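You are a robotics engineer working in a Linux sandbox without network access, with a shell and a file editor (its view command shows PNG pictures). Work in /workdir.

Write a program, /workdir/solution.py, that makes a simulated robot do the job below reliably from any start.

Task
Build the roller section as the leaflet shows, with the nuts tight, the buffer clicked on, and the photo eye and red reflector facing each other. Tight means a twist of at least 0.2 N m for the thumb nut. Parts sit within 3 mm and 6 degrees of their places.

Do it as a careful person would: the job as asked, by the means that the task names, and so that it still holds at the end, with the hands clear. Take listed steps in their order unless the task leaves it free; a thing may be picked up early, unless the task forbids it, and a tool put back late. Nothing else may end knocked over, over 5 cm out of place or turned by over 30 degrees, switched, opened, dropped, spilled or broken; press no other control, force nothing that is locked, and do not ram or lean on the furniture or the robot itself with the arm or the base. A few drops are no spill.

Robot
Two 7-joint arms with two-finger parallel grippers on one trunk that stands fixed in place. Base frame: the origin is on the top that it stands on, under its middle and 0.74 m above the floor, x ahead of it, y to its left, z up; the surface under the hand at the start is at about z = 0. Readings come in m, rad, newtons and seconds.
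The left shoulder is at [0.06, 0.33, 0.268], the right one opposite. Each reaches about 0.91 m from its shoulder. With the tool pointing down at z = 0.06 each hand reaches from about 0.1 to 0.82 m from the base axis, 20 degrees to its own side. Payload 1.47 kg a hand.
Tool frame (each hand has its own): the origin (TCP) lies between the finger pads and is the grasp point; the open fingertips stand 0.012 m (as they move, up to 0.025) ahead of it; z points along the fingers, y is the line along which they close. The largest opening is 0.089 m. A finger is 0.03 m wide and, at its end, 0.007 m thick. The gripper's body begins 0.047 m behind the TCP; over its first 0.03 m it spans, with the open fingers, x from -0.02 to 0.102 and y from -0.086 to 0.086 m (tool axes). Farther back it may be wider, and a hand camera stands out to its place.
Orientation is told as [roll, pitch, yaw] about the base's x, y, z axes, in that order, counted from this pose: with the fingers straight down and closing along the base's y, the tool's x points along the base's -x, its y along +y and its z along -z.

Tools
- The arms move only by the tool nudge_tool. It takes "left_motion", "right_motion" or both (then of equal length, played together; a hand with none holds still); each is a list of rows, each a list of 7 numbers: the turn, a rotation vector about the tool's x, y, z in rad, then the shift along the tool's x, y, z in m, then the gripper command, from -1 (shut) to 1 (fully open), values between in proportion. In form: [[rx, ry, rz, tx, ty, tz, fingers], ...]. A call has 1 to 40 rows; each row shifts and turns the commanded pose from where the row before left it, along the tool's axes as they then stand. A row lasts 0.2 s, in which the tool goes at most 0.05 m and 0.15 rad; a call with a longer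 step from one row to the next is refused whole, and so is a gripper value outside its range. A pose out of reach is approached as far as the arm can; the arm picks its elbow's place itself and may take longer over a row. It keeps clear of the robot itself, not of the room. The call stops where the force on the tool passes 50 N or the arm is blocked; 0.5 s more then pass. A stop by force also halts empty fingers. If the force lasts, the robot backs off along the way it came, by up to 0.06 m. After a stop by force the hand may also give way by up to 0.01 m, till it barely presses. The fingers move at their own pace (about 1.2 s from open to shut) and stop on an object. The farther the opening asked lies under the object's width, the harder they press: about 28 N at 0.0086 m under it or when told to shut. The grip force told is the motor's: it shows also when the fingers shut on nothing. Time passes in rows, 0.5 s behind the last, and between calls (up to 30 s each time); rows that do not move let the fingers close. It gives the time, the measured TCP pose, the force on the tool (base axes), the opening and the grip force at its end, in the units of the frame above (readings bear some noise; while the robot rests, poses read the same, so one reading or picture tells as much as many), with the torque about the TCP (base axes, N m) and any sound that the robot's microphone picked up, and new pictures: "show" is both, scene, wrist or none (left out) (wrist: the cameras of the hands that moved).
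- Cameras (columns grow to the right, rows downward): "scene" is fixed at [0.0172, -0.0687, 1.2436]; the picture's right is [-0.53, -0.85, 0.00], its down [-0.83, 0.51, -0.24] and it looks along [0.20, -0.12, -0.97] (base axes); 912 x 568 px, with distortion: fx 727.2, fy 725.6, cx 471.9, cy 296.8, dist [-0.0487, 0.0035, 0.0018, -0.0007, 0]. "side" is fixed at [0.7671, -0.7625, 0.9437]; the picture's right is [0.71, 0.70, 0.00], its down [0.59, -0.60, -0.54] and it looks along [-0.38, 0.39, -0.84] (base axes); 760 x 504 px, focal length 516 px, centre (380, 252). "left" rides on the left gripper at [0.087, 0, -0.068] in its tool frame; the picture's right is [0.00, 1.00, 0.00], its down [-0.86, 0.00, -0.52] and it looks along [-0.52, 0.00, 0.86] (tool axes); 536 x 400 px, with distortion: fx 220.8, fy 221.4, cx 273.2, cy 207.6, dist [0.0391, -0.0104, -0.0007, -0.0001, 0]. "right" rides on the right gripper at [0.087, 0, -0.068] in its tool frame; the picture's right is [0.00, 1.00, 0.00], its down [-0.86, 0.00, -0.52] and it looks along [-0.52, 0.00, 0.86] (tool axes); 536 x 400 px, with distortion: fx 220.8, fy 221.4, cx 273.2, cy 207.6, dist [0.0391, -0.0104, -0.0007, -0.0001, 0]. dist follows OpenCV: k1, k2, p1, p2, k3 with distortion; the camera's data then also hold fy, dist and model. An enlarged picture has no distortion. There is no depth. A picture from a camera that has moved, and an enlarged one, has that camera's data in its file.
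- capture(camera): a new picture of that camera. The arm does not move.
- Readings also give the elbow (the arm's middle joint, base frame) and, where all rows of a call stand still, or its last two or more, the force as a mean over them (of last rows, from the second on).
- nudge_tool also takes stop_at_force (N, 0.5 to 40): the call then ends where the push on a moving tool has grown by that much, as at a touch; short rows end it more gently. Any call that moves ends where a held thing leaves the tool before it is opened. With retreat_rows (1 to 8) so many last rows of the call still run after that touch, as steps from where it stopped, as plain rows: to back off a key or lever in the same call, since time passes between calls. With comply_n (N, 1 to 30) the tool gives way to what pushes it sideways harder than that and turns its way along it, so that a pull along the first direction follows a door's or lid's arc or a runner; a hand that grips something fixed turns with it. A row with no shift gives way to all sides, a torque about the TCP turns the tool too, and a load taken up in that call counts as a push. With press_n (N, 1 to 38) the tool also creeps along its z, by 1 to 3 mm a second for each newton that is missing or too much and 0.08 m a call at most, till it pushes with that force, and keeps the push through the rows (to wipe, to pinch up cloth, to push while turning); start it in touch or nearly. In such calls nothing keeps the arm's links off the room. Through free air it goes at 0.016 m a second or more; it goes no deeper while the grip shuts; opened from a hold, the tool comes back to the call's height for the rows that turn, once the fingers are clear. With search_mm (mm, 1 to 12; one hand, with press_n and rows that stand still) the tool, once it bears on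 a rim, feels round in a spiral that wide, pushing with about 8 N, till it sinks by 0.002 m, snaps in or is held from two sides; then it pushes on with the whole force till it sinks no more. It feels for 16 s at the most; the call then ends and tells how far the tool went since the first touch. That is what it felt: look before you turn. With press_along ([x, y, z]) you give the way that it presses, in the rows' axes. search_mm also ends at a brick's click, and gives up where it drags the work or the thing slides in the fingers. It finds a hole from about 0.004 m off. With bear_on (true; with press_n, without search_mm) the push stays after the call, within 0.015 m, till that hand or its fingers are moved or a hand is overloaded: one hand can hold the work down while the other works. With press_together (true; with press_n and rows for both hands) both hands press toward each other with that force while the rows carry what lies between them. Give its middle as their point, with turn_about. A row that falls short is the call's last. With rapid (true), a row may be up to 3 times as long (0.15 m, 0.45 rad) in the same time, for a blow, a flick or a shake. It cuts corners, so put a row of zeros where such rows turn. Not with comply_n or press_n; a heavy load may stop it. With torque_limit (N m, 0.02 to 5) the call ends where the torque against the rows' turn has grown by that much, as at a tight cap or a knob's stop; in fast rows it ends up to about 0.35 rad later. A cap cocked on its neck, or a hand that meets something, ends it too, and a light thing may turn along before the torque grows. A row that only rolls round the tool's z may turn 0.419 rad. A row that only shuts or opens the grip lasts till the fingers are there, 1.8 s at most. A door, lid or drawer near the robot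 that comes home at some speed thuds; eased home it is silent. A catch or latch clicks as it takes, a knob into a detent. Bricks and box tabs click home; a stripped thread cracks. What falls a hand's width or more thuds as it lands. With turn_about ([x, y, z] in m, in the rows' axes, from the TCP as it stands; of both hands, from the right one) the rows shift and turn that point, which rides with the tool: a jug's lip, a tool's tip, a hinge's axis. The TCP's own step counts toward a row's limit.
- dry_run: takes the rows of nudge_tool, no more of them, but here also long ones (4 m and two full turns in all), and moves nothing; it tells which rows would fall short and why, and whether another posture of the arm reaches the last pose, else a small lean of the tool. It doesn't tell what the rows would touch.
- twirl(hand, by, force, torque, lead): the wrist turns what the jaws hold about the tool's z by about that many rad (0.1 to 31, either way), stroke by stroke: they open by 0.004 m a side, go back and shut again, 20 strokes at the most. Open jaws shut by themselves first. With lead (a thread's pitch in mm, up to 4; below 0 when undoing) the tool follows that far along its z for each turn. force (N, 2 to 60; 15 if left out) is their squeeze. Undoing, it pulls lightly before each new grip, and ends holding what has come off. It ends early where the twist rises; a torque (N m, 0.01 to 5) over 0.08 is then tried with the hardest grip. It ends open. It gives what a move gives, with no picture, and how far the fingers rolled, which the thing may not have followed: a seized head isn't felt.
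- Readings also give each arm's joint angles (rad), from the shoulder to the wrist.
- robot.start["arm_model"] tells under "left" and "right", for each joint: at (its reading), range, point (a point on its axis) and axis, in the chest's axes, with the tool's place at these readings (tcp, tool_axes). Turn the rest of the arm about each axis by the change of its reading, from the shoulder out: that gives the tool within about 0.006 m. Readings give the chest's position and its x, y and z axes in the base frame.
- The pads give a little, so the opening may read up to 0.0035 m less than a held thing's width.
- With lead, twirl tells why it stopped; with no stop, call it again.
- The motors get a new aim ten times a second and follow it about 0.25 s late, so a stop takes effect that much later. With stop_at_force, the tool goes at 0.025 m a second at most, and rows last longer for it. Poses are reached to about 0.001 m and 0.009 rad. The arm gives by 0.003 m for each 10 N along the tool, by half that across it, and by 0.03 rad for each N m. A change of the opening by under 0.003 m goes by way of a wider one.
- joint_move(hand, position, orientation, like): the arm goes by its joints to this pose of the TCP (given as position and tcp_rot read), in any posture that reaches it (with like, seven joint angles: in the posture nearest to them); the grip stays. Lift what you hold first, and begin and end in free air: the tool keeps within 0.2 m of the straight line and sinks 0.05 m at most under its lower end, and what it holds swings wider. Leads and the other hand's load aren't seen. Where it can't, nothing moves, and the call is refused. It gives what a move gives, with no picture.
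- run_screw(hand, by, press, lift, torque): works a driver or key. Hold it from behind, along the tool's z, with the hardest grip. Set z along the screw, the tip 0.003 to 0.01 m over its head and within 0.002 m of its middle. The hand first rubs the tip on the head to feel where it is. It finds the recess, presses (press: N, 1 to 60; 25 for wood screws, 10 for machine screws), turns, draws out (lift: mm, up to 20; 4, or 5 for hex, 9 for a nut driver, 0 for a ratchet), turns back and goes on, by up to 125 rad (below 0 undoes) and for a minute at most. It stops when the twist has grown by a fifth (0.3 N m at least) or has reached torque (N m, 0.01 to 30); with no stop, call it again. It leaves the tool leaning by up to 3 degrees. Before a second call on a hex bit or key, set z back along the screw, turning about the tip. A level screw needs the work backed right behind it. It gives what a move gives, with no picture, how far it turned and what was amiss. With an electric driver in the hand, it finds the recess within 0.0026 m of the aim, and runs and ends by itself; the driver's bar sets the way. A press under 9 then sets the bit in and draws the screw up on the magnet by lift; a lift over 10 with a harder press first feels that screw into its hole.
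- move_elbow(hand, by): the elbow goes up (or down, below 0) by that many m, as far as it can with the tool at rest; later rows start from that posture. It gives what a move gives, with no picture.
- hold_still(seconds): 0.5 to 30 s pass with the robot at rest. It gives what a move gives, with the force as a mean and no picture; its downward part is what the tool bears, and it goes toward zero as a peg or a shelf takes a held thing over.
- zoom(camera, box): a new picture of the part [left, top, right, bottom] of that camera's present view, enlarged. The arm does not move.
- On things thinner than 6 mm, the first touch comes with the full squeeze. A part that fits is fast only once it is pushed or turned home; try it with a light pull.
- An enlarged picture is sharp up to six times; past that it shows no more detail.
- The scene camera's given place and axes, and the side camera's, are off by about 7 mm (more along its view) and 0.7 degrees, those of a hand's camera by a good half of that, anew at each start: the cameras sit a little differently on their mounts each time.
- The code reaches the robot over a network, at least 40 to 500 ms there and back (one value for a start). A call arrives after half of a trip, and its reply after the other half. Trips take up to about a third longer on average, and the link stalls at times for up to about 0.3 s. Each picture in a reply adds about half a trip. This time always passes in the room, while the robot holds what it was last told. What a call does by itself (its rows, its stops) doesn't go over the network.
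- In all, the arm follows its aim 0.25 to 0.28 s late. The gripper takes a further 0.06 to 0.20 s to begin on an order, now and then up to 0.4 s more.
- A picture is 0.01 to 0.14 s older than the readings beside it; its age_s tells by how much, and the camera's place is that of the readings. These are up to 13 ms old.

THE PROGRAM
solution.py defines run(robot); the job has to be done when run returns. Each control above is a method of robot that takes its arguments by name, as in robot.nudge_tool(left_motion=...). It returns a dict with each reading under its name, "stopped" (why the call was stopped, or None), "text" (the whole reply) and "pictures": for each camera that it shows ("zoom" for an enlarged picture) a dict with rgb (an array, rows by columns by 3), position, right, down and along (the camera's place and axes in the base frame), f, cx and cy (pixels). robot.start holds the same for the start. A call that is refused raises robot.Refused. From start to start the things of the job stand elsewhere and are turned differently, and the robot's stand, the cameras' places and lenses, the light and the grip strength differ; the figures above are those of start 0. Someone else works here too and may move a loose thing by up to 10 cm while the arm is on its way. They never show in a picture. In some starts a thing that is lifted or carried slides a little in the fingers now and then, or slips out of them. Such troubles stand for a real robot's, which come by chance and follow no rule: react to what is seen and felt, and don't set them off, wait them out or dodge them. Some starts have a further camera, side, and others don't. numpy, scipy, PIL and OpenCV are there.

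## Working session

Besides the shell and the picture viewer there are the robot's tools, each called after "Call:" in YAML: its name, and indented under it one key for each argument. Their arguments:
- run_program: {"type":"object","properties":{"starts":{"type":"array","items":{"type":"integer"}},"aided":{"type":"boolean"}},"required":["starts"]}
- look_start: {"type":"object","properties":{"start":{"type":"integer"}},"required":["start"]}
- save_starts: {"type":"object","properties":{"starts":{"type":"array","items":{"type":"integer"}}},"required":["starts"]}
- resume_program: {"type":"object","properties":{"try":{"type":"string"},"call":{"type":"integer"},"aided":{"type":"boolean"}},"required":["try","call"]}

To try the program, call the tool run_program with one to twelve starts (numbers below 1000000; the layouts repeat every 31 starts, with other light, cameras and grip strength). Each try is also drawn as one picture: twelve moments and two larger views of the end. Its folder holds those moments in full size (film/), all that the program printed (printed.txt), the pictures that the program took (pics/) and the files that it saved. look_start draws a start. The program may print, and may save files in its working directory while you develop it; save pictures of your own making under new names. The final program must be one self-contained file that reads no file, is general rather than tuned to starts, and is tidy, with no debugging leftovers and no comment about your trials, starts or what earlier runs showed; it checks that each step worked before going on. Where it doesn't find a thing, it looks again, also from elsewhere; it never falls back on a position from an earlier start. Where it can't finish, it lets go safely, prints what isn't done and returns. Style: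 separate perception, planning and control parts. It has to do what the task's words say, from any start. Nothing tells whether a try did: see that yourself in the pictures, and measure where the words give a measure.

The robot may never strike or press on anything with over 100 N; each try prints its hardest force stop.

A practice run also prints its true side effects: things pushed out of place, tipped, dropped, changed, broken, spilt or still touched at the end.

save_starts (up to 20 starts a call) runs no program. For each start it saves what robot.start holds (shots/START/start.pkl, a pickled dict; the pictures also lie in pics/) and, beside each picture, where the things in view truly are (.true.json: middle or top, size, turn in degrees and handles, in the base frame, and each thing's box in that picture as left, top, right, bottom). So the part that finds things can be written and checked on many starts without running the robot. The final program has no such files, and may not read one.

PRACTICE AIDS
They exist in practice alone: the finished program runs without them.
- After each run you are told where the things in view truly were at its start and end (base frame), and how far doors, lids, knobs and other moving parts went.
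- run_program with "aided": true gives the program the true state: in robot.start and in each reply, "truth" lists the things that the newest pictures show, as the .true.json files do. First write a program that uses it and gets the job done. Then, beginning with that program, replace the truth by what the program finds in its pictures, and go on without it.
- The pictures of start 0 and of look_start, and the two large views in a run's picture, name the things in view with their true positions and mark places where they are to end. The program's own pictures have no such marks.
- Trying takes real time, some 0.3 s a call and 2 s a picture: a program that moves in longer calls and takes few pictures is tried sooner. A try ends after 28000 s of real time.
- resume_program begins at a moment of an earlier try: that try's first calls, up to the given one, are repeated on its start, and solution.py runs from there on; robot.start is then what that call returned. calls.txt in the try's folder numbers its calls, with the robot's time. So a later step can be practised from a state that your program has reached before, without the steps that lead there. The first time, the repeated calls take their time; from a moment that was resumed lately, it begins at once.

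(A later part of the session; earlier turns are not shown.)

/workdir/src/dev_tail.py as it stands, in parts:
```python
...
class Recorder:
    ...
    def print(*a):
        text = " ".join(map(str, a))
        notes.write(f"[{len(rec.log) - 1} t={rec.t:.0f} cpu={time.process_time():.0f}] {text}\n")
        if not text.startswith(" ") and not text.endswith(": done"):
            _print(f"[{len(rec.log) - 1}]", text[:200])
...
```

View /tmp/s.png

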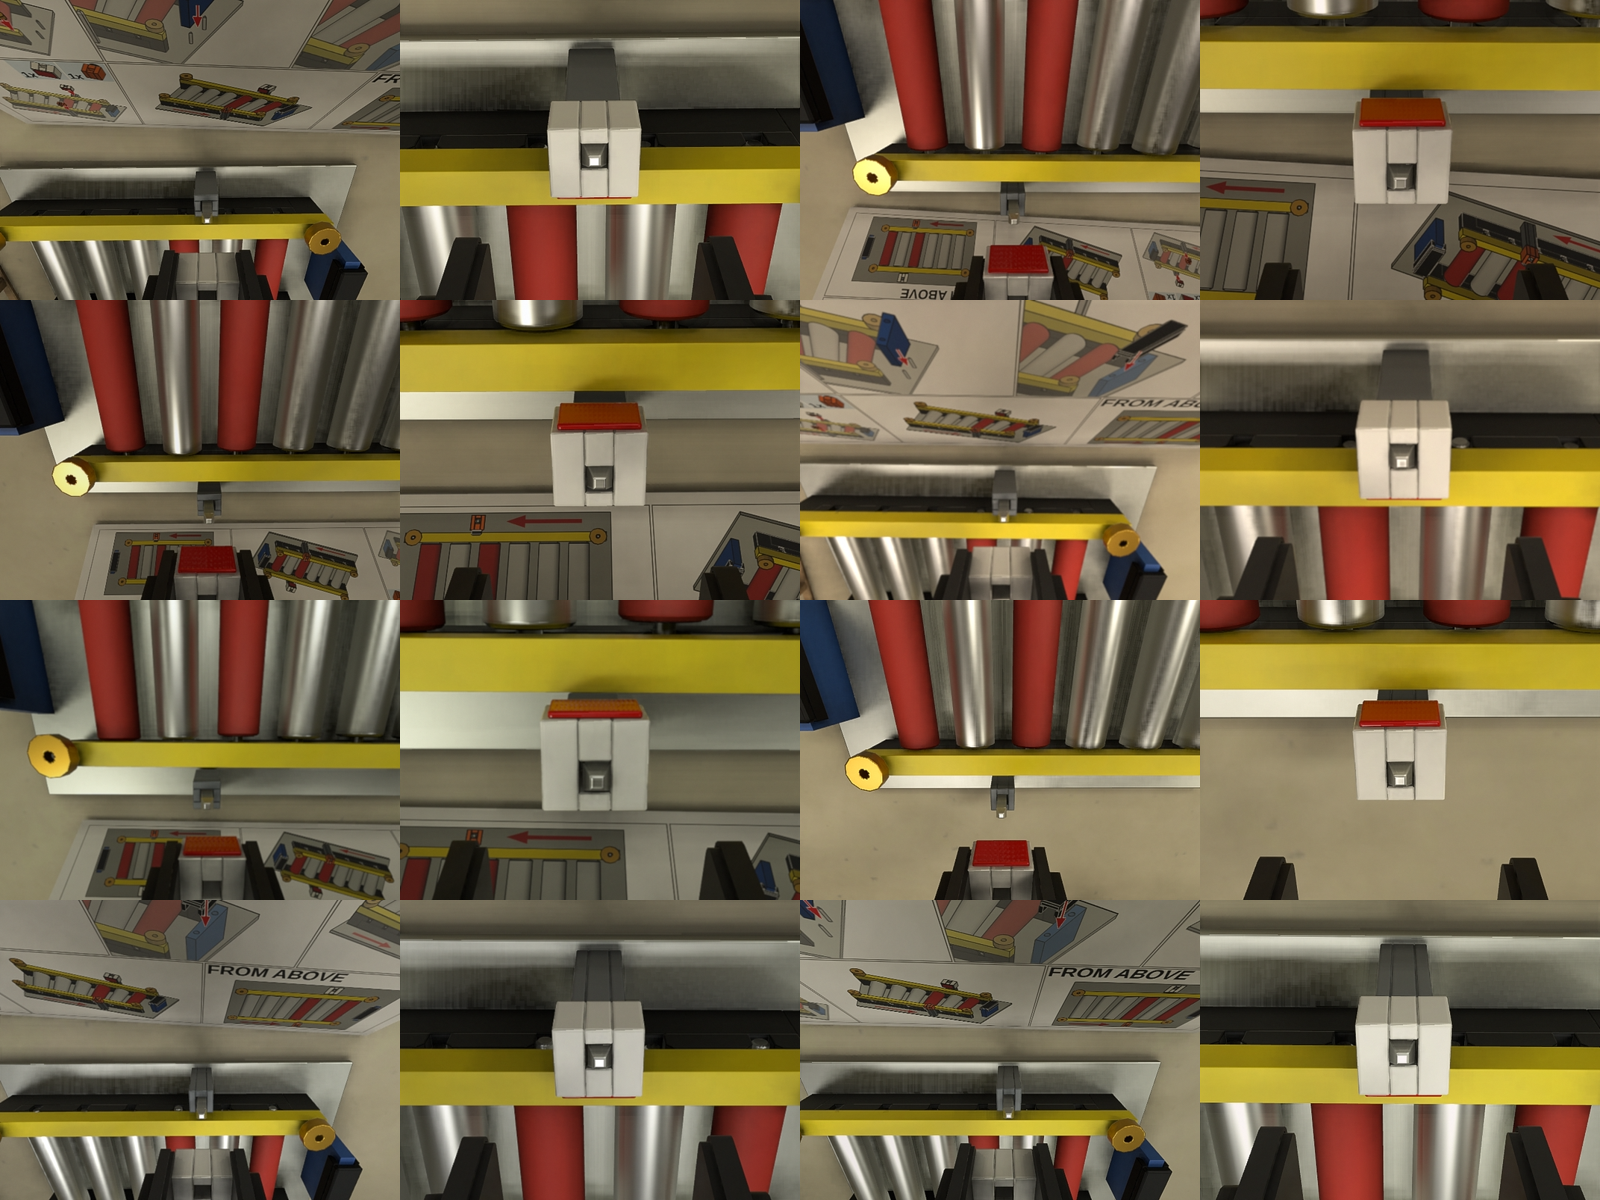

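```bash
cd /workdir; cat > /tmp/m2.py <<'E'
import numpy as np
np.set_printoptions(precision=1,suppress=True,linewidth=200)
L='''69: 425 121 -88.5 | 353 137 495 139 494 140 355 136 | 425 70 421 208 420 254 426 23 422 162 423 116 | 428 -45 | 523 94 327 89 | 335 89 | 519 94
70: 436 -37 -89 | 507 -20 506 -19 365 -22 366 -23 | 432 94 434 2 436 48 436 -44 436 -90 437 -136 | 439 -204 | 534 -65 338 -70 | 345 -68 | 530 -64
71: 433 -23 -92 | 503 -7 364 -4 364 -3 504 -8 | 436 110 433 18 433 -74 431 -29 434 64 429 -121 | 428 -189 | 335 -50 530 -54 | 342 -50 | 527 -55
72: 439 -94 -90 | 510 -78 370 -77 369 -78 510 -77 | 441 -147 438 -9 438 37 439 -101 438 -55 439 -193 | 439 -261 | 537 -124 342 -124 | 349 -125 | 534 -124
73: 446 -26 -89 | 375 -10 516 -9 515 -7 375 -10 | 447 -77 442 61 445 15 444 -31 443 106 449 -123 | 449 -193 | 349 -56 544 -54 | 356 -57 | 540 -54
74: 426 -229 91 | 497 -245 497 -243 356 -247 356 -246 | 426 -361 425 -269 425 -177 426 -223 426 -315 424 -130 | 423 -63 | 328 -201 523 -197 | 517 -197 | 332 -201
75: 441 0 -87 | 370 13 510 20 510 20 370 14 | 442 -53 436 85 434 131 446 -99 437 39 443 -6 | 449 -166 | 344 -34 539 -24 | 352 -35 | 537 -25
76: 445 76 -90 | 374 94 375 94 516 94 516 92 | 444 25 444 117 445 209 443 71 444 163 443 -21 | 444 -90 | 348 47 543 46 | 355 47 | 540 46'''
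for line in L.split('\n'):
    n,rest=line.split(':'); g=[np.array(p.split(),float) for p in rest.split('|')]
    px,py,yaw=g[0]; a=np.radians(yaw); R=np.array([[np.cos(a),np.sin(a)],[-np.sin(a),np.cos(a)]])
    loc=lambda p:(p.reshape(-1,2)-(px,py))@R.T
    r=loc(g[2]); r=r[r[:,0].argsort()]-np.array([(-16.5+46*(k-2.5),0) for k in range(6)])
    l=loc(g[1]); l[:,0]+=16.5; l[:,1]-=70*np.sign(l[:,1])
    print(n,'u',r[:,0],'v',r[:,1],'long u',l[:,0],'v',l[:,1],'stop',loc(g[3])-(166.5,0))
E
./py /tmp/m2.py; cat src/20_kit.py | sed -n 1,200p
```

```text
69 u [-1.6 -1.6 -1.6 -1.6 -1.5 -0.5] v [-1.5 -1.7 -1.9 -2.1 -1.3 -1.6] long u [-1.4  0.3 -0.7 -0.3] v [-1.6  0.4 -0.5  0.4] stop [[-0.5 -1.3]]
70 u [0.5 0.5 0.5 0.5 0.5 0.5] v [-1.7  1.5 -1.3 -0.1 -0.9 -0.7] long u [ 0.7 -0.3  0.3  1.3] v [ 1.3  0.3 -0.7  0.3] stop [[0.5 0.1]]
71 u [-1.5 -1.5 -1.5 -0.4 -1.5 -0.4] v [-1.6 -2.  -1.4 -1.8  1.8 -0.6] long u [-1.9 -0.1 -1.1 -1. ] v [-0.6  0.4  0.3  0.4] stop [[-0.4  0.8]]
72 u [0.5 0.5 0.5 0.5 0.5 0.5] v [-1. -1. -1. -0.  2. -0.] long u [ 0.5 -0.5  0.5 -0.5] v [1. 1. 0. 1.] stop [[ 0.5 -0. ]]
73 u [-0.5 -1.6 -1.5 -1.5 -1.5 -1.5] v [-0.7 -2.5 -0.3 -2.1  0.1  1.3] long u [-0.7  0.7 -1.3 -0.7] v [-0.7  0.3 -0.7 -0.7] stop [[0.5 0.1]]
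74 u [-0.5 -0.5 -0.5 -0.5 -0.5  0.5] v [ 2.3  1.5  1.7 -0.1  0.1  0.3] long u [-0.7  1.3 -0.3  0.7] v [-0.7 -0.7  0.3  0.3] stop [[-0.5  0.1]]
75 u [ 0.3  0.4  0.3 -0.4  0.5  0.6] v [-0.1 -0.5 -2.   1.7 -1.8 -0.2] long u [-0.2  0.1  0.1 -1.2] v [-0.2 -0.  -0.  -0.2] stop [[-0.3 -0.7]]
76 u [-1.5 -1.5 -1.5 -1.5 -1.5 -1.5] v [ 0. -1. -1. -2. -1. -2.] long u [-1.5 -1.5 -1.5  0.5] v [-1.  0.  1.  1.] stop [[-0.5 -1. ]]

# ======================================================================================================================
# The kit: shapes in millimetres, and the places that the leaflet gives them
# ======================================================================================================================

UP = np.array([0.0, 0.0, 1.0])
PLATE_TOP, STUD_TOP, PIN_TOP, POST_TOP = 10, 77, 41, 91
RAIL_MIDDLE, RAIL_SIDE, HOLE_REACH = -16.5, 70, 145
SLOTS = tuple(46 * (k - 2.5) for k in range(6))
STUDS = tuple((RAIL_MIDDLE + end * HOLE_REACH, side * RAIL_SIDE) for end in (-1, 1) for side in (1, -1))
POST_AT, POST_SIDE, PIN_AT, PIN_SIDE = 29.5, 98, 166.5, 25
ARROW = np.array([(-137, -99.5), (-47, -99.5), (-47, -107), (-17, -96.5), (-47, -86), (-47, -93.5), (-137, -93.5)]) * MM
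ARROW_OUTLINE = [(np.array([(x, y, 10.3 * MM) for x, y in ARROW]), UP)]
SQUARE = dict(sides=4, phase=np.pi / 4)


def holes(places, radius, half_height, **polygon):
    """The mouths of upright through holes."""
    return [(ring(x, 0, side * half_height, radius, **polygon), side * UP) for x in places for side in (1, -1)]


def lying(solid):
    """An upright body laid along x."""
    return solid.placed(turn(y=np.pi / 2))


def plate_shape():
    solids = [box(362.4, 223.4, (0, PLATE_TOP), "plain"), box((-137, -25), (-99, -94), (PLATE_TOP, 10.2), "red", False)]
    solids += [lathe(x, y, [(PLATE_TOP, 3), (STUD_TOP - 1, 3), (STUD_TOP, 2)], sides=16) for x, y in STUDS]
    for side in (1, -1):
        solids.append(lathe(PIN_AT, side * PIN_SIDE, [(PLATE_TOP, 3), (PIN_TOP - 5, 3), (PIN_TOP, 1.5)], sides=16))
        solids.append(lathe(POST_AT, side * POST_SIDE, [(PLATE_TOP, 5.66), (POST_TOP - 5, 5.66), (POST_TOP, 2.8)],
                            **SQUARE))
    return Shape(solids, ARROW_OUTLINE, step=4 * MM)


def rail_shape():
    solids = [box(316, 16, (-18, 5), "black")]
    walls = [(-158, 0)] + [(x + side * 4.5, side) for x in SLOTS for side in (-1, 1)] + [(158, 0)]
    for ends in zip(walls[::2], walls[1::2]):
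        corners = [(x + side * chamfer, y, z) for x, side in ends for z, chamfer in ((5, 0), (14, 0), (18, 2.6))
                   for y in (-8, 8)]
        solids.append(Solid(np.array(corners) * MM, "black"))
    return Shape(solids, holes((-HOLE_REACH, HOLE_REACH), 4, 18, sides=12), step=3 * MM)


def roller_shape(tint):
    """A steel roller's sides mirror the table, so they count for less than its ends and its axle."""
    shape = Shape([lying(lathe(0, 0, [(-59.5, 14.5), (-58, 16), (58, 16), (59.5, 14.5)], tint, sides=32)),
                   lying(lathe(0, 0, [(-60, 12.8), (60, 12.8)])),
                   lying(lathe(0, 0, [(-75.6, 3.3), (-74.9, 4), (74.9, 4), (75.6, 3.3)], sides=12))], step=2.5 * MM)
    if tint == "steel":
        shape.edge_weights[np.abs(shape.edge_points[:, 0]) < 57.9 * MM] = 0.25
    return shape


def socketed(*solids):
    """A part that goes onto a post. Its off-centre hole tells its heading, so the hole's edges count for more."""
    shape = Shape(solids, holes((0,), 6.5, 11, **SQUARE), 1.5 * MM)
    shape.edge_weights[np.abs(shape.edge_points[:, :2]).max(axis=1) < 5 * MM] = 4.0
    return shape


def rack_shape():
    solids = [box(290, (y - 6, y + 6), (0, 6), "wood") for y in (-40, 40)]
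    solids += [box((x - 4, x + 4), 68, (0, 6), "wood") for x in (-139, 139)]
    solids += [box((46.4 * k - 6, 46.4 * k + 6), (y - 6, y + 6), (6, 18), "wood") for k in range(-3, 4) for y in (-40, 40)]
    return Shape(solids, step=4 * MM)


BOARD = shift(z=3 * MM) @ turn(y=np.radians(-60))


def leaflet_shape():
    """The board leans back along x from its lower edge, over a flat foot."""
    return Shape([box((0, 300), 420, (-3, 0), "plain").placed(BOARD), box((0, 200), 420, (0, 3))], step=6 * MM)


def spins(count):
    return [turn(z=2 * np.pi * k / count) for k in range(count)]


FLIP = turn(x=np.pi)
ON_SIDE, ON_END = [turn(x=np.pi / 2)], [turn(y=np.pi / 2)]


@dataclass(frozen=True, eq=False)
class Kind:
    """A sort of thing.

    spin: how many turns about its upright axis look alike; flips: whether it is the same upside down;
    fallen: how else it can lie; depth: how far the fingertips reach past its middle; offsets: where along it
    it may be gripped; enough: the share of its outline that has to be in view to know it; clarity: how plainly its
    outline shows in a picture.
    """
    name: str
    count: int
    shape: Shape
    tint: str
    spin: int = 2
    flips: bool = False
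    fallen: tuple = ()
    depth: float = 0.0
    offsets: tuple = (0.0,)
    enough: float = 0.6
    clarity: float = 0.92

    @property
    def attitudes(self):
        return np.eye(4), *self.fallen

    @property
    def symmetries(self):
        return [flip @ spin for flip in (np.eye(4), FLIP)[:1 + self.flips] for spin in spins(self.spin)]


PLATE = Kind("bed plate", 1, plate_shape(), "plain", spin=1, enough=0.3)
LEAFLET = Kind("leaflet", 1, leaflet_shape(), "plain", spin=1, enough=0.2)
RACK = Kind("roller rack", 1, rack_shape(), "wood", enough=0.3, clarity=0.7)
LONG_OFFSETS, ROLLER_OFFSETS = (0.0, 0.023, -0.023, 0.046, -0.046), (0.0, 0.014, -0.014, 0.028, -0.028)
RAIL = Kind("side rail", 2, rail_shape(), "black", fallen=(*ON_SIDE, FLIP), depth=11 * MM, offsets=LONG_OFFSETS)
BAR = Kind("guide bar", 2, Shape([box(316, 16, 18, "yellow")], holes((-HOLE_REACH, HOLE_REACH), 4, 9, sides=12), 3 * MM),
           "yellow", flips=True, fallen=(*ON_SIDE,), depth=1 * MM, offsets=LONG_OFFSETS)
STEEL_ROLLER = Kind("steel roller", 4, roller_shape("steel"), "steel", depth=11 * MM, offsets=ROLLER_OFFSETS, clarity=0.75)
HIGHLIGHT = (box(120, 18, (-4, 16), "shiny"), box(152, 6, 8, "shiny"))
RED_ROLLER = Kind("red roller", 2, roller_shape("red"), "red", depth=11 * MM, offsets=ROLLER_OFFSETS, clarity=0.85)
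ROLLER_CORE = Kind("roller core", 0, Shape([lying(lathe(0, 0, [(-60, 10), (60, 10)], sides=12))]), "")
NUT = Kind("thumb nut", 4,
           Shape([lathe(0, 0, [(-2, 12.8), (8, 12.8)], "gold"), lathe(0, 0, [(-8, 7.75), (-2, 7.75)], "gold")],
                 holes((0,), 3.3, 8, sides=12), 1.5 * MM),
           "gold", spin=12, fallen=(*ON_SIDE, FLIP, turn(x=0.87)), depth=4.5 * MM, clarity=0.8)
STOP = Kind("end stop", 1, Shape([box(84, 14, 62, "blue")], holes((-PIN_SIDE, PIN_SIDE), 4, 31, sides=12)),
            "blue", flips=True, fallen=(*ON_SIDE, *ON_END), offsets=(0.0, 0.015, -0.015))
BUFFER = Kind("buffer", 1, Shape([box(72, 24.4, (3, 10), "black"), box(72, (7.2, 12.2), (-10, 3), "black"),
                                  box(72, (-12.2, -7.2), (-10, 3), "black")], step=1.5 * MM),
              "black", fallen=(*ON_SIDE, *ON_END, FLIP), depth=6 * MM, offsets=(0.0, 0.012, -0.012))
SLEEVE = Kind("post sleeve", 2, Shape([box(19.6, 19.6, 56, "grey")], holes((0,), 6.5, 28, **SQUARE), 1.5 * MM),
              "grey", spin=4, flips=True, fallen=(*ON_SIDE,))
EYE = Kind("photo eye", 1,
           socketed(box((-9.6, 16.2), 21.8, 22, "orange"), lying(lathe(0, 0, [(16.2, 8), (24.4, 8)], "black"))),
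           "orange", spin=1, flips=True, fallen=(*ON_SIDE, *ON_END, turn(y=-np.pi / 2)), depth=7 * MM)
REFLECTOR = Kind("reflector", 1, socketed(box((-9.6, 16), 29.8, 22, "white"), box((16, 18.4), 26, 18, "red")),
                 "white", spin=1, flips=True, fallen=(*ON_SIDE, *ON_END, turn(y=-np.pi / 2)), depth=7 * MM)
ROLLERS, LONG_PARTS = (RED_ROLLER, STEEL_ROLLER), (RAIL, BAR)
PARTS = (RAIL, BAR, *ROLLERS, STOP, BUFFER, EYE, REFLECTOR, SLEEVE, NUT)
RACK_LEVEL, SLOT_PITCH = 6 * MM, 46.2 * MM
THREAD_LENGTH, THREAD_PITCH, COLLAR = 6 * MM, 1 * MM, 15.5 * MM


def plainest(kind, pose):
    """The same pose of a part, told with as little tilt as its symmetry allows."""
    if kind in ROLLERS:
        return pose @ turn(x=np.arctan2(-pose[2, 1], pose[2, 2]))
    if kind is NUT and abs(pose[2, 2]) < 0.999:
        return pose @ turn(z=np.arctan2(-pose[2, 0], pose[2, 1]))
    return pose @ FLIP if kind.flips and pose[2, 2] < 0 else pose


@dataclass(frozen=True, eq=False)
class Step:
    """A part's place on the plate, and how far above that place it first meets what it goes onto."""
    name: str
    kind: Kind
    place: np.ndarray
    entry: float


def leaflet_steps():
    """The leaflet's steps in their order. The plate's x runs along its arrow, which lies on its side of negative y."""
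    def steps(kind, entry, *places):
        return [Step(kind.name + (f" {number}" if len(places) > 1 else ""), kind,
                     flat_pose(x * MM, y * MM, np.radians(yaw), z * MM), entry * MM)
                for number, (x, y, z, yaw) in enumerate(places, 1)]

    order = (STEEL_ROLLER, STEEL_ROLLER, STEEL_ROLLER, RED_ROLLER, STEEL_ROLLER, RED_ROLLER)
    slots = [flat_pose((RAIL_MIDDLE + slot) * MM, 0, np.pi / 2, 38 * MM) for slot in SLOTS]
    return (*steps(RAIL, STUD_TOP - PLATE_TOP, (RAIL_MIDDLE, RAIL_SIDE, 28, 0), (RAIL_MIDDLE, -RAIL_SIDE, 28, 0)),
            *(Step(f"{kind.name} in slot {k + 1}", kind, slots[k], 24 * MM) for k, kind in enumerate(order)),
            *steps(BAR, STUD_TOP - 46, (RAIL_MIDDLE, RAIL_SIDE, 55, 0), (RAIL_MIDDLE, -RAIL_SIDE, 55, 0)),
            *steps(NUT, STUD_TOP - 64, *((x, y, 72, 0) for x, y in STUDS)),
            *steps(STOP, PIN_TOP - PLATE_TOP, (PIN_AT, 0, 41, 90)),
            *steps(BUFFER, 12, (PIN_AT, 0, 70.2, 90)),
            *steps(SLEEVE, POST_TOP - PLATE_TOP, (POST_AT, POST_SIDE, 38, 0), (POST_AT, -POST_SIDE, 38, 0)),
            *steps(EYE, POST_TOP - 66, (POST_AT, -POST_SIDE, 77, 90)),
            *steps(REFLECTOR, POST_TOP - 66, (POST_AT, POST_SIDE, 77, -90)))


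STEPS = leaflet_steps()


@lru_cache(maxsize=None)
def assembly_kind(steps):
    """The plate with these steps' parts on it, as one thing."""
    solids = PLATE.shape.solids + [solid.placed(step.place) for step in steps for solid in step.kind.shape.solids]
    return Kind("assembly", 1, Shape(solids, ARROW_OUTLINE, step=4 * MM), "", spin=1, enough=0.1)
```

```bash
cd /workdir; ls runs/031_start63; grep -h "seat .*roller" runs/031_start6[3-8]/notes.txt | cut -c1-150 | head -50; cat src/dev_tail.py | head -80
```

```text
calls.txt
film
film.png
log.pkl
notes.txt
pics
printed.txt
scene.pkl
solution.py
[109 t=207 cpu=12]   seat steel roller -0.5 -0.5 aside 1.2 [0.7 0.9] 
[133 t=248 cpu=14]   seat steel roller 0.0 0.0 aside 2.7 [ 2.1 -1.6] 
[181 t=349 cpu=20]   seat steel roller 0.3 0.3 aside 1.2 [-1.  -0.5] 
[227 t=429 cpu=25]   seat red roller 0.1 0.1 aside 1.4 [0.7 1. ] 
[275 t=514 cpu=30]   seat steel roller 0.0 0.0 aside 0.9 [-0.4  0.7] 
[296 t=545 cpu=33]   seat red roller 0.5 0.5 aside 0.9 [-0.7 -0.4] 
[96 t=208 cpu=12]   seat steel roller 0.5 0.5 aside 1.1 [ 1.  -0.2] 
[114 t=238 cpu=14]   seat steel roller 0.6 0.6 aside 0.7 [0.6 0.4] 
[131 t=266 cpu=15]   seat steel roller 0.0 0.0 aside 0.8 [0.8 0. ] 
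[148 t=296 cpu=17]   seat red roller 0.1 0.1 aside 0.9 [-0.5 -0.5] 
[192 t=384 cpu=23]   seat steel roller 0.2 0.2 aside 0.9 [ 0.8 -0.3] 
[210 t=415 cpu=25]   seat red roller -0.1 -0.1 aside 0.8 [ 0.7 -0.2] 
[117 t=274 cpu=18]   seat steel roller 0.0 0.0 aside 0.4 [ 0.4 -0. ] 
[135 t=309 cpu=19]   seat steel roller 0.4 0.4 aside 0.4 [-0.3 -0.1] 
[155 t=354 cpu=20]   seat steel roller -0.1 -0.1 aside 2.1 [ 2.1 -0. ] 
[177 t=403 cpu=22]   seat red roller -0.2 -0.2 aside 0.9 [0.9 0.2] 
[249 t=570 cpu=33]   seat steel roller 2.2 0.7 aside 2.9 [0.8 0.6] 
[278 t=639 cpu=35]   seat red roller 3.0 2.0 aside 2.8 [-1.7  0. ] 
[281 t=650 cpu=35]   seat red roller 2.0 2.0 aside 4.0 [3.3 0.9] 
[111 t=234 cpu=14]   seat steel roller -0.1 -0.1 aside 0.7 [0.5 0.5] 
[134 t=270 cpu=16]   seat steel roller -0.3 -0.3 aside 0.8 [-0.2  0.8] 
[157 t=306 cpu=18]   seat steel roller 0.2 0.2 aside 1.2 [-0.3  1. ] 
[175 t=335 cpu=20]   seat red roller 0.1 0.1 aside 0.6 [ 0.5 -0.2] 
[198 t=381 cpu=21]   seat steel roller 0.0 0.0 aside 1.0 [-0.3 -0.7] 
[220 t=423 cpu=23]   seat red roller 0.3 0.3 aside 1.1 [1.1 0. ] 
[104 t=212 cpu=13]   seat steel roller -0.1 -0.1 aside 1.6 [ 1.5 -0.3] 
[123 t=240 cpu=15]   seat steel roller 0.1 0.1 aside 1.6 [-1.6 -0.4] 
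[149 t=286 cpu=16]   seat steel roller 0.1 0.1 aside 0.8 [-0.6 -0.2] 
[170 t=324 cpu=18]   seat red roller 0.1 0.1 aside 1.7 [1.6 0.5] 
[224 t=418 cpu=23]   seat steel roller 0.4 0.4 aside 1.3 [1.1 0.5] 
[243 t=449 cpu=24]   seat red roller -0.1 -0.1 aside 0.9 [ 0.9 -0.1] 
[197 t=490 cpu=27]   seat steel roller 0.1 0.1 aside 0.6 [ 0.3 -0.5] 
[220 t=535 cpu=29]   seat steel roller -0.2 -0.2 aside 0.9 [ 0.4 -0.7] 
[244 t=580 cpu=31]   seat steel roller 0.0 0.0 aside 1.0 [-1. -0.] 
[269 t=620 cpu=33]   seat red roller 0.4 0.4 aside 0.9 [ 0.7 -0.2] 
[290 t=654 cpu=34]   seat steel roller 0.1 0.1 aside 0.8 [-0.8  0.1] 
[337 t=736 cpu=42]   seat red roller 0.0 0.0 aside 0.5 [0.4 0.2] 


# ---- development recorder
import os, pickle, resource, time, traceback
DEV = dict(MODE)


class Recorder:
    def __init__(self, robot):
        self._robot, self.start, self.Refused = robot, robot.start, robot.Refused
        self.log = [("start", {}, self._slim(robot.start))]
        self.t = 0.0

    @staticmethod
    def _slim(reply):
        return {k: ({c: {a: b for a, b in p.items() if a != "rgb"} for c, p in v.items()} if k == "pictures" else v) for k, v in reply.items()}

    def __getattr__(self, name):
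        def call(**kw):
            if len(self.log) == DEV.get("cap", 1100):
                self.log.append(("cap", {}, {}))
                raise Impossible("call cap")
            reply = getattr(self._robot, name)(**kw)
            self.log.append((name, kw, self._slim(reply)))
            self.t = reply.get("t", self.t)
            if len(self.log) % 25 == 0:
                self.save()
            return reply
        return call

    def save(self):
        pickle.dump(self.log, open("log.pkl", "wb"))


_run, _print = run, print


def run(robot):
    global print, STEPS
    cv2.setNumThreads(1)
    rec = Recorder(robot)
    notes = open("notes.txt", "w", buffering=1)

    def print(*a):
        text = " ".join(map(str, a))
        notes.write(f"[{len(rec.log) - 1} t={rec.t:.0f} cpu={time.process_time():.0f}] {text}\n")
        if not text.startswith(" ") and not text.endswith(": done"):
            _print(f"[{len(rec.log) - 1}]", text[:200])
    rng = np.random.default_rng(int(abs(sum(robot.start["left_joint angles"]) + sum(robot.start["right_joint angles"])) * 1e4) + DEV.get("seed", 0))
    print(" env", {k: v for k, v in os.environ.items() if "THREAD" in k})
    if "groups" in DEV:
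        DEV["steps"] = DEV["groups"][rng.integers(len(DEV["groups"]))]
        print("steps", DEV["steps"])
    if "steps" in DEV:
        STEPS = [STEPS[i] for i in DEV["steps"]]
    if DEV.get("quick"):
        Builder.tighten = lambda self, step: None
    pick, tried = Builder.pick, []

    def pick_and_drop(self, transfer):
        pick(self, transfer)
        arm, kind, step = self.arm, transfer.thing.kind, STEPS[len(self.done)]
        print(" picked", kind.name, arm.hand, "final" if transfer.final else "handover" if transfer.taking else "detour", "cost", round(transfer.cost, 1),
              "lean", round(np.degrees(np.arccos(min(1, -transfer.pick.tool[2, 2])))), "at", np.round(transfer.thing.pose[:3, 3], 3), "width", round(arm.opening / MM, 1))
        if tried.count(step) >= DEV.get("repeat", {}).get(kind.name, 1) or not transfer.final or not (DEV.get("tumble") or DEV.get("drop")):
            return
        tried.append(step)
        luck = rng.random()
        if kind.name not in DEV.get("kinds", [kind.name]):
            return
        if luck < DEV.get("tumble", 0) and kind not in (*LONG_PARTS, *ROLLERS):
            put, target = self.choose_spot(step)
            for _ in range(60):
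                angle = np.radians(rng.uniform(70, 120)) * rng.choice([-1, 1])
                lean = turn(y=angle)
                tool = put.hover @ lean
                tool[2, 3] = rng.uniform(0.09, 0.17)
                poses = strain(arm.hand, tool) < 3 and min(Room(self.scene.things).round_hand(tool, 0.06)) > 0.012 and self.way(arm.hand, arm.polar, tool, 0.06, arm.load)
                if poses and arm.reaches(thinned(poses)):
                    break
```

Call:
run_program:
  starts: [77,78,79,80,81,82,83,84]

```text
start 77: the program ran to its end; ended at 1783 s after 662 calls; force stops 0; side effects: none; picture: runs/033_start77/film.png
truly, at the start (base frame, m): conveyor bed plate middle [0.429, -0.23, 0.046], turned -93.0 degrees; slotted side rail middle [0.335, -0.447, 0.018], turned -1.0 degrees; guide bar middle [0.387, -0.58, 0.009], turned 5.0 degrees; slotted side rail middle [0.306, -0.706, 0.018], turned 24.0 degrees; guide bar middle [0.37, -0.502, 0.009], turned 1.0 degrees; steel roller middle [0.145, 0.111, 0.016], turned 119.0 degrees; steel roller middle [0.351, 0.096, 0.022], turned -86.0 degrees; steel roller middle [0.49, 0.105, 0.022], turned -86.0 degrees; red rubber roller middle [0.421, 0.268, 0.016], turned 164.0 degrees; steel roller middle [0.305, 0.093, 0.022], turned -86.0 degrees; red rubber roller middle [0.444, 0.102, 0.022], turned -86.0 degrees; end stop middle [0.257, 0.23, 0.031], turned -91.0 degrees; post sleeve middle [0.279, -0.255, 0.028], turned -110.0 degrees; post sleeve middle [0.209, -0.29, 0.028], turned -110.0 degrees; photo eye middle [0.207, -0.203, 0.011], turned 29.0 degrees; reflector middle [0.073, -0.087, 0.011], turned 131.0 degrees
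truly, at the end (base frame, m): conveyor bed plate middle [0.429, -0.23, 0.046], turned -93.0 degrees; slotted side rail middle [0.501, -0.217, 0.028], turned 87.0 degrees; guide bar middle [0.36, -0.209, 0.055], turned 87.0 degrees; slotted side rail middle [0.36, -0.209, 0.028], turned 87.0 degrees; guide bar middle [0.5, -0.217, 0.055], turned 87.0 degrees; steel roller middle [0.437, -0.098, 0.038], turned -3.0 degrees; steel roller middle [0.429, -0.19, 0.038], turned 177.0 degrees; steel roller middle [0.424, -0.282, 0.038], turned 177.0 degrees; red rubber roller middle [0.428, -0.236, 0.038], turned 177.0 degrees; steel roller middle [0.434, -0.144, 0.038], turned 177.0 degrees; red rubber roller middle [0.423, -0.328, 0.038], turned 177.0 degrees; end stop middle [0.42, -0.396, 0.041], turned -93.0 degrees; post sleeve middle [0.525, -0.265, 0.038], turned 87.0 degrees; post sleeve middle [0.33, -0.255, 0.038], turned 177.0 degrees; photo eye middle [0.337, -0.254, 0.077], turned -93.0 degrees; reflector middle [0.522, -0.265, 0.077], turned -93.0 degrees
side rail 1: done
side rail 2: done
steel roller in slot 1: done
steel roller in slot 2: done
steel roller in slot 3: done
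red roller in slot 4: done
steel roller in slot 5: done
red roller in slot 6: the red roller has slipped out of the fingers
red roller in slot 6: done
guide bar 1: done
guide bar 2: done
thumb nut 1: done
thumb nut 2: done
thumb nut 3: done
thumb nut 4: done
end stop: done
buffer: done
post sleeve 1: done
post sleeve 2: the post sleeve has slipped out of the fingers
post sleeve 2: done
photo eye: done
reflector: done

start 78: the program ran to its end; ended at 1561 s after 546 calls; force stops 0; side effects: none; picture: runs/033_start78/film.png
truly, at the start (base frame, m): conveyor bed plate middle [0.442, -0.031, 0.046], turned -91.0 degrees; slotted side rail middle [0.345, -0.256, 0.018], turned 2.0 degrees; guide bar middle [0.335, -0.361, 0.009], turned 177.0 degrees; slotted side rail middle [0.33, -0.312, 0.018], turned -1.0 degrees; guide bar middle [0.35, -0.436, 0.009], turned -167.0 degrees; steel roller middle [0.469, 0.524, 0.016], turned -10.0 degrees; steel roller middle [0.331, 0.324, 0.022], turned -89.0 degrees; steel roller middle [0.47, 0.327, 0.022], turned -89.0 degrees; red rubber roller middle [0.377, 0.325, 0.022], turned -89.0 degrees; steel roller middle [0.065, 0.139, 0.016], turned 82.0 degrees; red rubber roller middle [0.424, 0.326, 0.022], turned -89.0 degrees; end stop middle [0.289, 0.485, 0.031], turned -71.0 degrees; post sleeve middle [0.182, -0.212, 0.028], turned -163.0 degrees; post sleeve middle [0.276, -0.015, 0.028], turned 82.0 degrees; photo eye middle [0.221, 0.128, 0.011], turned -171.0 degrees; reflector middle [0.171, -0.067, 0.011], turned 26.0 degrees
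truly, at the end (base frame, m): conveyor bed plate middle [0.442, -0.031, 0.046], turned -91.0 degrees; slotted side rail middle [0.512, -0.016, 0.028], turned 89.0 degrees; guide bar middle [0.511, -0.015, 0.055], turned -91.0 degrees; slotted side rail middle [0.371, -0.014, 0.028], turned 89.0 degrees; guide bar middle [0.372, -0.013, 0.055], turned -91.0 degrees; steel roller middle [0.442, 0.101, 0.038], turned -1.0 degrees; steel roller middle [0.44, -0.083, 0.038], turned -1.0 degrees; steel roller middle [0.44, 0.009, 0.038], turned -1.0 degrees; red rubber roller middle [0.44, -0.037, 0.038], turned -1.0 degrees; steel roller middle [0.443, 0.054, 0.038], turned -1.0 degrees; red rubber roller middle [0.439, -0.13, 0.038], turned -1.0 degrees; end stop middle [0.439, -0.197, 0.041], turned -91.0 degrees; post sleeve middle [0.344, -0.058, 0.038], turned -91.0 degrees; post sleeve middle [0.539, -0.063, 0.038], turned 89.0 degrees; photo eye middle [0.351, -0.06, 0.077], turned -91.0 degrees; reflector middle [0.535, -0.062, 0.077], turned -91.0 degrees
side rail 1: done
side rail 2: done
steel roller in slot 1: done
steel roller in slot 2: done
steel roller in slot 3: done
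red roller in slot 4: done
steel roller in slot 5: done
red roller in slot 6: done
guide bar 1: done
guide bar 2: done
thumb nut 1: done
thumb nut 2: done
thumb nut 3: done
thumb nut 4: done
end stop: done
buffer: done
post sleeve 1: done
post sleeve 2: the left arm did not get where it should (it fell short)
post sleeve 2: done
photo eye: done
reflector: done

start 79: the program ran to its end; ended at 1676 s after 552 calls; force stops 0; side effects: none; picture: runs/033_start79/film.png
truly, at the start (base frame, m): conveyor bed plate middle [0.44, -0.092, 0.046], turned -95.0 degrees; slotted side rail middle [0.363, -0.329, 0.018], turned -9.0 degrees; guide bar middle [0.374, -0.449, 0.009], turned 0.0 degrees; slotted side rail middle [0.324, -0.395, 0.018], turned 2.0 degrees; guide bar middle [0.275, -0.547, 0.009], turned -1.0 degrees; steel roller middle [0.274, 0.195, 0.022], turned -85.0 degrees; steel roller middle [0.366, 0.203, 0.022], turned -85.0 degrees; steel roller middle [0.505, 0.215, 0.022], turned -85.0 degrees; red rubber roller middle [0.413, 0.207, 0.022], turned -85.0 degrees; steel roller middle [0.32, 0.199, 0.022], turned -85.0 degrees; red rubber roller middle [0.459, 0.211, 0.022], turned -85.0 degrees; end stop middle [0.271, 0.381, 0.031], turned -88.0 degrees; post sleeve middle [0.26, -0.173, 0.028], turned 105.0 degrees; post sleeve middle [0.202, -0.24, 0.028], turned 74.0 degrees; photo eye middle [0.249, -0.012, 0.011], turned -169.0 degrees; reflector middle [0.094, 0.189, 0.011], turned 32.0 degrees
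truly, at the end (base frame, m): conveyor bed plate middle [0.44, -0.092, 0.046], turned -95.0 degrees; slotted side rail middle [0.511, -0.081, 0.028], turned 85.0 degrees; guide bar middle [0.511, -0.082, 0.055], turned 85.0 degrees; slotted side rail middle [0.372, -0.069, 0.028], turned 85.0 degrees; guide bar middle [0.373, -0.069, 0.055], turned 85.0 degrees; steel roller middle [0.452, 0.04, 0.038], turned 175.0 degrees; steel roller middle [0.442, -0.052, 0.038], turned 175.0 degrees; steel roller middle [0.436, -0.143, 0.038], turned -5.0 degrees; red rubber roller middle [0.438, -0.098, 0.038], turned 175.0 degrees; steel roller middle [0.446, -0.006, 0.038], turned 175.0 degrees; red rubber roller middle [0.432, -0.19, 0.038], turned -5.0 degrees; end stop middle [0.426, -0.257, 0.041], turned 85.0 degrees; post sleeve middle [0.535, -0.13, 0.038], turned 175.0 degrees; post sleeve middle [0.34, -0.113, 0.038], turned 85.0 degrees; photo eye middle [0.348, -0.114, 0.077], turned -95.0 degrees; reflector middle [0.532, -0.129, 0.077], turned -95.0 degrees
side rail 1: done
side rail 2: done
steel roller in slot 1: done
steel roller in slot 2: done
steel roller in slot 3: done
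red roller in slot 4: done
steel roller in slot 5: done
red roller in slot 6: done
guide bar 1: done
guide bar 2: done
thumb nut 1: done
thumb nut 2: done
thumb nut 3: done
thumb nut 4: done
end stop: done
buffer: done
post sleeve 1: done
post sleeve 2: done
photo eye: done
reflector: done

start 80: the program ran to its end; ended at 2133 s after 793 calls; force stops 0; side effects: none; picture: runs/033_start80/film.png
truly, at the start (base frame, m): conveyor bed plate middle [0.398, -0.027, 0.046], turned -89.0 degrees; slotted side rail middle [0.336, -0.243, 0.018], turned -2.0 degrees; guide bar middle [0.474, -0.365, 0.009], turned 6.0 degrees; slotted side rail middle [0.378, -0.307, 0.018], turned 0.0 degrees; guide bar middle [0.419, -0.468, 0.009], turned -12.0 degrees; steel roller middle [0.111, 0.096, 0.016], turned -114.0 degrees; steel roller middle [0.268, 0.384, 0.016], turned -180.0 degrees; steel roller middle [0.498, 0.299, 0.022], turned -89.0 degrees; red rubber roller middle [0.405, 0.297, 0.022], turned -89.0 degrees; steel roller middle [0.396, 0.535, 0.016], turned 165.0 degrees; red rubber roller middle [0.452, 0.298, 0.022], turned -89.0 degrees; end stop middle [0.276, 0.44, 0.031], turned -65.0 degrees; post sleeve middle [0.227, -0.198, 0.028], turned -140.0 degrees; post sleeve middle [0.118, -0.211, 0.028], turned 88.0 degrees; photo eye middle [0.223, -0.077, 0.011], turned 30.0 degrees; reflector middle [0.239, -0.021, 0.011], turned -170.0 degrees
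truly, at the end (base frame, m): conveyor bed plate middle [0.398, -0.027, 0.046], turned -89.0 degrees; slotted side rail middle [0.328, -0.012, 0.028], turned 91.0 degrees; guide bar middle [0.328, -0.011, 0.055], turned 91.0 degrees; slotted side rail middle [0.468, -0.009, 0.028], turned 91.0 degrees; guide bar middle [0.468, -0.009, 0.055], turned 91.0 degrees; steel roller middle [0.396, 0.105, 0.038], turned -178.0 degrees; steel roller middle [0.397, -0.079, 0.038], turned -179.0 degrees; steel roller middle [0.396, 0.013, 0.038], turned 1.0 degrees; red rubber roller middle [0.398, -0.033, 0.038], turned 1.0 degrees; steel roller middle [0.398, 0.059, 0.038], turned -179.0 degrees; red rubber roller middle [0.401, -0.125, 0.038], turned 1.0 degrees; end stop middle [0.4, -0.194, 0.041], turned 91.0 degrees; post sleeve middle [0.497, -0.055, 0.038], turned -89.0 degrees; post sleeve middle [0.3, -0.058, 0.038], turned 1.0 degrees; photo eye middle [0.308, -0.057, 0.077], turned -89.0 degrees; reflector middle [0.492, -0.055, 0.077], turned -89.0 degrees
side rail 1: done
side rail 2: done
steel roller in slot 1: done
steel roller in slot 2: done
steel roller in slot 3: done
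red roller in slot 4: done
steel roller in slot 5: done
red roller in slot 6: done
guide bar 1: done
guide bar 2: done
thumb nut 1: done
thumb nut 2: done
thumb nut 3: done
thumb nut 4: done
end stop: the end stop has slipped out of the fingers
end stop: done
buffer: the buffer does not go into its place
end stop: the buffer does not click onto it, so it is turned over
end stop: done
buffer: done
post sleeve 1: done
post sleeve 2: done
photo eye: done
reflector: done

start 81: the program ran to its end; ended at 2562 s after 910 calls; force stops 0; side effects: none; picture: runs/033_start81/film.png
truly, at the start (base frame, m): conveyor bed plate middle [0.434, 0.005, 0.046], turned -88.0 degrees; slotted side rail middle [0.386, -0.234, 0.018], turned 5.0 degrees; guide bar middle [0.394, -0.341, 0.009], turned -1.0 degrees; slotted side rail middle [0.376, -0.301, 0.018], turned 2.0 degrees; guide bar middle [0.332, -0.457, 0.009], turned 13.0 degrees; steel roller middle [0.25, 0.306, 0.022], turned -81.0 degrees; steel roller middle [0.269, 0.517, 0.016], turned -42.0 degrees; steel roller middle [0.48, 0.343, 0.022], turned -81.0 degrees; red rubber roller middle [0.388, 0.328, 0.022], turned -81.0 degrees; steel roller middle [0.165, 0.343, 0.016], turned -99.0 degrees; red rubber roller middle [0.434, 0.335, 0.022], turned -81.0 degrees; end stop middle [0.26, 0.43, 0.031], turned -90.0 degrees; post sleeve middle [0.143, -0.222, 0.028], turned -36.0 degrees; post sleeve middle [0.161, -0.171, 0.028], turned -69.0 degrees; photo eye middle [0.084, -0.021, 0.011], turned 7.0 degrees; reflector middle [0.215, -0.048, 0.011], turned -168.0 degrees
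truly, at the end (base frame, m): conveyor bed plate middle [0.434, 0.005, 0.046], turned -88.0 degrees; slotted side rail middle [0.503, 0.025, 0.028], turned 92.0 degrees; guide bar middle [0.503, 0.024, 0.055], turned 92.0 degrees; slotted side rail middle [0.364, 0.021, 0.028], turned 92.0 degrees; guide bar middle [0.364, 0.019, 0.055], turned 92.0 degrees; steel roller middle [0.43, 0.091, 0.038], turned -178.0 degrees; steel roller middle [0.43, 0.138, 0.038], turned 2.0 degrees; steel roller middle [0.433, 0.046, 0.038], turned 2.0 degrees; red rubber roller middle [0.434, 0.0, 0.038], turned 2.0 degrees; steel roller middle [0.434, -0.046, 0.038], turned -178.0 degrees; red rubber roller middle [0.438, -0.093, 0.038], turned 2.0 degrees; end stop middle [0.438, -0.161, 0.041], turned 92.0 degrees; post sleeve middle [0.337, -0.028, 0.038], turned 2.0 degrees; post sleeve middle [0.532, -0.022, 0.038], turned -178.0 degrees; photo eye middle [0.344, -0.026, 0.077], turned -88.0 degrees; reflector middle [0.529, -0.022, 0.077], turned -88.0 degrees
side rail 1: done
side rail 2: the side rail has slipped out of the fingers
side rail 2: done
steel roller in slot 1: done
steel roller in slot 2: done
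steel roller in slot 3: done
red roller in slot 4: done
the steel roller can't be gripped where it lies, so it is pushed along
steel roller in slot 5: done
red roller in slot 6: done
guide bar 1: done
guide bar 2: done
thumb nut 1: done
thumb nut 2: done
thumb nut 3: done
thumb nut 4: done
end stop: the end stop has slipped out of the fingers
end stop: done
buffer: the buffer does not go into its place
end stop: the buffer does not click onto it, so it is turned over
end stop: done
buffer: the buffer does not look as expected from close by
buffer: done
post sleeve 1: done
post sleeve 2: done
photo eye: done
reflector: done

start 82: the program ran to its end; ended at 1963 s after 691 calls; force stops 0; side effects: none; picture: runs/033_start82/film.png
truly, at the start (base frame, m): conveyor bed plate middle [0.43, -0.102, 0.046], turned -90.0 degrees; slotted side rail middle [0.421, -0.335, 0.018], turned 3.0 degrees; guide bar middle [0.442, -0.452, 0.009], turned 2.0 degrees; slotted side rail middle [0.386, -0.388, 0.018], turned 2.0 degrees; guide bar middle [0.184, -0.537, 0.009], turned 4.0 degrees; steel roller middle [0.245, 0.2, 0.022], turned -90.0 degrees; steel roller middle [0.338, 0.2, 0.022], turned -90.0 degrees; steel roller middle [0.477, 0.2, 0.022], turned -90.0 degrees; red rubber roller middle [0.384, 0.2, 0.022], turned -90.0 degrees; steel roller middle [0.144, 0.132, 0.016], turned 84.0 degrees; red rubber roller middle [0.278, 0.419, 0.016], turned 157.0 degrees; end stop middle [0.145, 0.234, 0.031], turned -89.0 degrees; post sleeve middle [0.224, -0.332, 0.028], turned 153.0 degrees; post sleeve middle [0.152, -0.262, 0.028], turned -40.0 degrees; photo eye middle [0.276, -0.234, 0.011], turned -60.0 degrees; reflector middle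 [0.214, 0.083, 0.011], turned -97.0 degrees
truly, at the end (base frame, m): conveyor bed plate middle [0.43, -0.102, 0.046], turned -90.0 degrees; slotted side rail middle [0.36, -0.085, 0.028], turned 90.0 degrees; guide bar middle [0.5, -0.084, 0.055], turned 90.0 degrees; slotted side rail middle [0.501, -0.085, 0.028], turned 90.0 degrees; guide bar middle [0.36, -0.084, 0.055], turned 90.0 degrees; steel roller middle [0.43, -0.061, 0.038], turned 180.0 degrees; steel roller middle [0.43, -0.153, 0.038], turned 0.0 degrees; steel roller middle [0.43, 0.03, 0.038], turned 0.0 degrees; red rubber roller middle [0.43, -0.2, 0.038], turned -180.0 degrees; steel roller middle [0.43, -0.016, 0.038], turned 180.0 degrees; red rubber roller middle [0.428, -0.107, 0.038], turned 180.0 degrees; end stop middle [0.43, -0.268, 0.041], turned -90.0 degrees; post sleeve middle [0.528, -0.131, 0.038], turned -90.0 degrees; post sleeve middle [0.333, -0.131, 0.038], turned -90.0 degrees; photo eye middle [0.34, -0.131, 0.077], turned -90.0 degrees; reflector middle [0.524, -0.131, 0.077], turned -90.0 degrees
side rail 1: done
side rail 2: done
steel roller in slot 1: done
steel roller in slot 2: done
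steel roller in slot 3: done
red roller in slot 4: done
steel roller in slot 5: done
red roller in slot 6: done
guide bar 1: done
guide bar 2: done
thumb nut 1: done
thumb nut 2: done
thumb nut 3: done
thumb nut 4: the thumb nut has slipped out of the fingers
thumb nut 4: the thumb nut has slipped out of the fingers
thumb nut 4: done
end stop: done
buffer: done
post sleeve 1: done
post sleeve 2: done
photo eye: done
reflector: done

start 83: the program ran to its end; ended at 1808 s after 547 calls; force stops 0; side effects: none; picture: runs/033_start83/film.png
truly, at the start (base frame, m): conveyor bed plate middle [0.445, -0.095, 0.046], turned -88.0 degrees; slotted side rail middle [0.36, -0.345, 0.018], turned 0.0 degrees; guide bar middle [0.433, -0.583, 0.009], turned -19.0 degrees; slotted side rail middle [0.296, -0.41, 0.018], turned 6.0 degrees; guide bar middle [0.291, -0.487, 0.009], turned 4.0 degrees; steel roller middle [0.241, 0.182, 0.022], turned -90.0 degrees; steel roller middle [0.347, 0.436, 0.016], turned -155.0 degrees; steel roller middle [0.474, 0.182, 0.022], turned -90.0 degrees; red rubber roller middle [0.589, 0.233, 0.016], turned 64.0 degrees; steel roller middle [0.288, 0.182, 0.022], turned -90.0 degrees; red rubber roller middle [0.427, 0.182, 0.022], turned -90.0 degrees; end stop middle [0.212, 0.323, 0.031], turned -110.0 degrees; post sleeve middle [0.409, -0.31, 0.028], turned -142.0 degrees; post sleeve middle [0.097, -0.033, 0.028], turned -37.0 degrees; photo eye middle [0.232, -0.14, 0.011], turned -26.0 degrees; reflector middle [0.145, 0.07, 0.011], turned -180.0 degrees
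truly, at the end (base frame, m): conveyor bed plate middle [0.445, -0.095, 0.046], turned -89.0 degrees; slotted side rail middle [0.375, -0.081, 0.028], turned 92.0 degrees; guide bar middle [0.514, -0.077, 0.055], turned 92.0 degrees; slotted side rail middle [0.514, -0.077, 0.028], turned 91.0 degrees; guide bar middle [0.374, -0.08, 0.055], turned 92.0 degrees; steel roller middle [0.445, -0.147, 0.038], turned -179.0 degrees; steel roller middle [0.441, 0.037, 0.038], turned -179.0 degrees; steel roller middle [0.442, -0.009, 0.038], turned 1.0 degrees; red rubber roller middle [0.448, -0.194, 0.038], turned 1.0 degrees; steel roller middle [0.444, -0.056, 0.038], turned 1.0 degrees; red rubber roller middle [0.444, -0.101, 0.038], turned 1.0 degrees; end stop middle [0.449, -0.261, 0.041], turned -89.0 degrees; post sleeve middle [0.543, -0.122, 0.038], turned -179.0 degrees; photo eye middle [0.355, -0.128, 0.077], turned -88.0 degrees; reflector middle [0.54, -0.122, 0.077], turned -88.0 degrees; thumb nut middle [0.518, -0.222, 0.072], turned -43.0 degrees
side rail 1: done
side rail 2: done
steel roller in slot 1: done
steel roller in slot 2: done
steel roller in slot 3: done
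red roller in slot 4: done
steel roller in slot 5: done
red roller in slot 6: done
guide bar 1: done
guide bar 2: done
thumb nut 1: done
thumb nut 2: done
thumb nut 3: done
thumb nut 4: done
end stop: done
buffer: the buffer does not look as expected from close by
buffer: done
post sleeve 1: done
post sleeve 2: done
photo eye: done
reflector: done

start 84: the program ran to its end; ended at 1690 s after 610 calls; force stops 0; side effects: none; picture: runs/033_start84/film.png
truly, at the start (base frame, m): conveyor bed plate middle [0.443, -0.216, 0.046], turned -89.0 degrees; slotted side rail middle [0.367, -0.445, 0.018], turned 4.0 degrees; guide bar middle [0.337, -0.538, 0.009], turned 3.0 degrees; slotted side rail middle [0.355, -0.491, 0.018], turned 2.0 degrees; guide bar middle [0.279, -0.616, 0.009], turned 12.0 degrees; steel roller middle [0.232, 0.122, 0.022], turned -98.0 degrees; steel roller middle [0.324, 0.109, 0.022], turned -98.0 degrees; steel roller middle [0.462, 0.088, 0.022], turned -98.0 degrees; red rubber roller middle [0.37, 0.102, 0.022], turned -98.0 degrees; steel roller middle [0.278, 0.116, 0.022], turned -98.0 degrees; red rubber roller middle [0.416, 0.095, 0.022], turned -98.0 degrees; end stop middle [0.134, 0.2, 0.031], turned -85.0 degrees; post sleeve middle [0.227, -0.127, 0.028], turned 94.0 degrees; post sleeve middle [0.209, -0.362, 0.028], turned -127.0 degrees; photo eye middle [0.268, -0.289, 0.011], turned 157.0 degrees; reflector middle [0.178, -0.287, 0.011], turned -36.0 degrees
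truly, at the end (base frame, m): conveyor bed plate middle [0.443, -0.216, 0.046], turned -89.0 degrees; slotted side rail middle [0.512, -0.198, 0.028], turned 91.0 degrees; guide bar middle [0.513, -0.198, 0.055], turned 91.0 degrees; slotted side rail middle [0.373, -0.2, 0.028], turned 91.0 degrees; guide bar middle [0.373, -0.2, 0.055], turned 91.0 degrees; steel roller middle [0.44, -0.084, 0.038], turned -179.0 degrees; steel roller middle [0.442, -0.175, 0.038], turned -179.0 degrees; steel roller middle [0.442, -0.268, 0.038], turned -179.0 degrees; red rubber roller middle [0.442, -0.222, 0.038], turned -179.0 degrees; steel roller middle [0.44, -0.13, 0.038], turned -179.0 degrees; red rubber roller middle [0.444, -0.314, 0.038], turned -179.0 degrees; end stop middle [0.447, -0.383, 0.041], turned -89.0 degrees; post sleeve middle [0.541, -0.244, 0.038], turned 91.0 degrees; post sleeve middle [0.346, -0.248, 0.038], turned 1.0 degrees; photo eye middle [0.353, -0.247, 0.077], turned -89.0 degrees; reflector middle [0.538, -0.244, 0.077], turned -89.0 degrees
side rail 1: done
side rail 2: done
steel roller in slot 1: done
steel roller in slot 2: done
steel roller in slot 3: done
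red roller in slot 4: done
steel roller in slot 5: done
red roller in slot 6: done
guide bar 1: done
guide bar 2: done
thumb nut 1: done
thumb nut 2: done
thumb nut 3: done
thumb nut 4: done
end stop: done
buffer: done
post sleeve 1: done
post sleeve 2: done
photo eye: done
reflector: done
```

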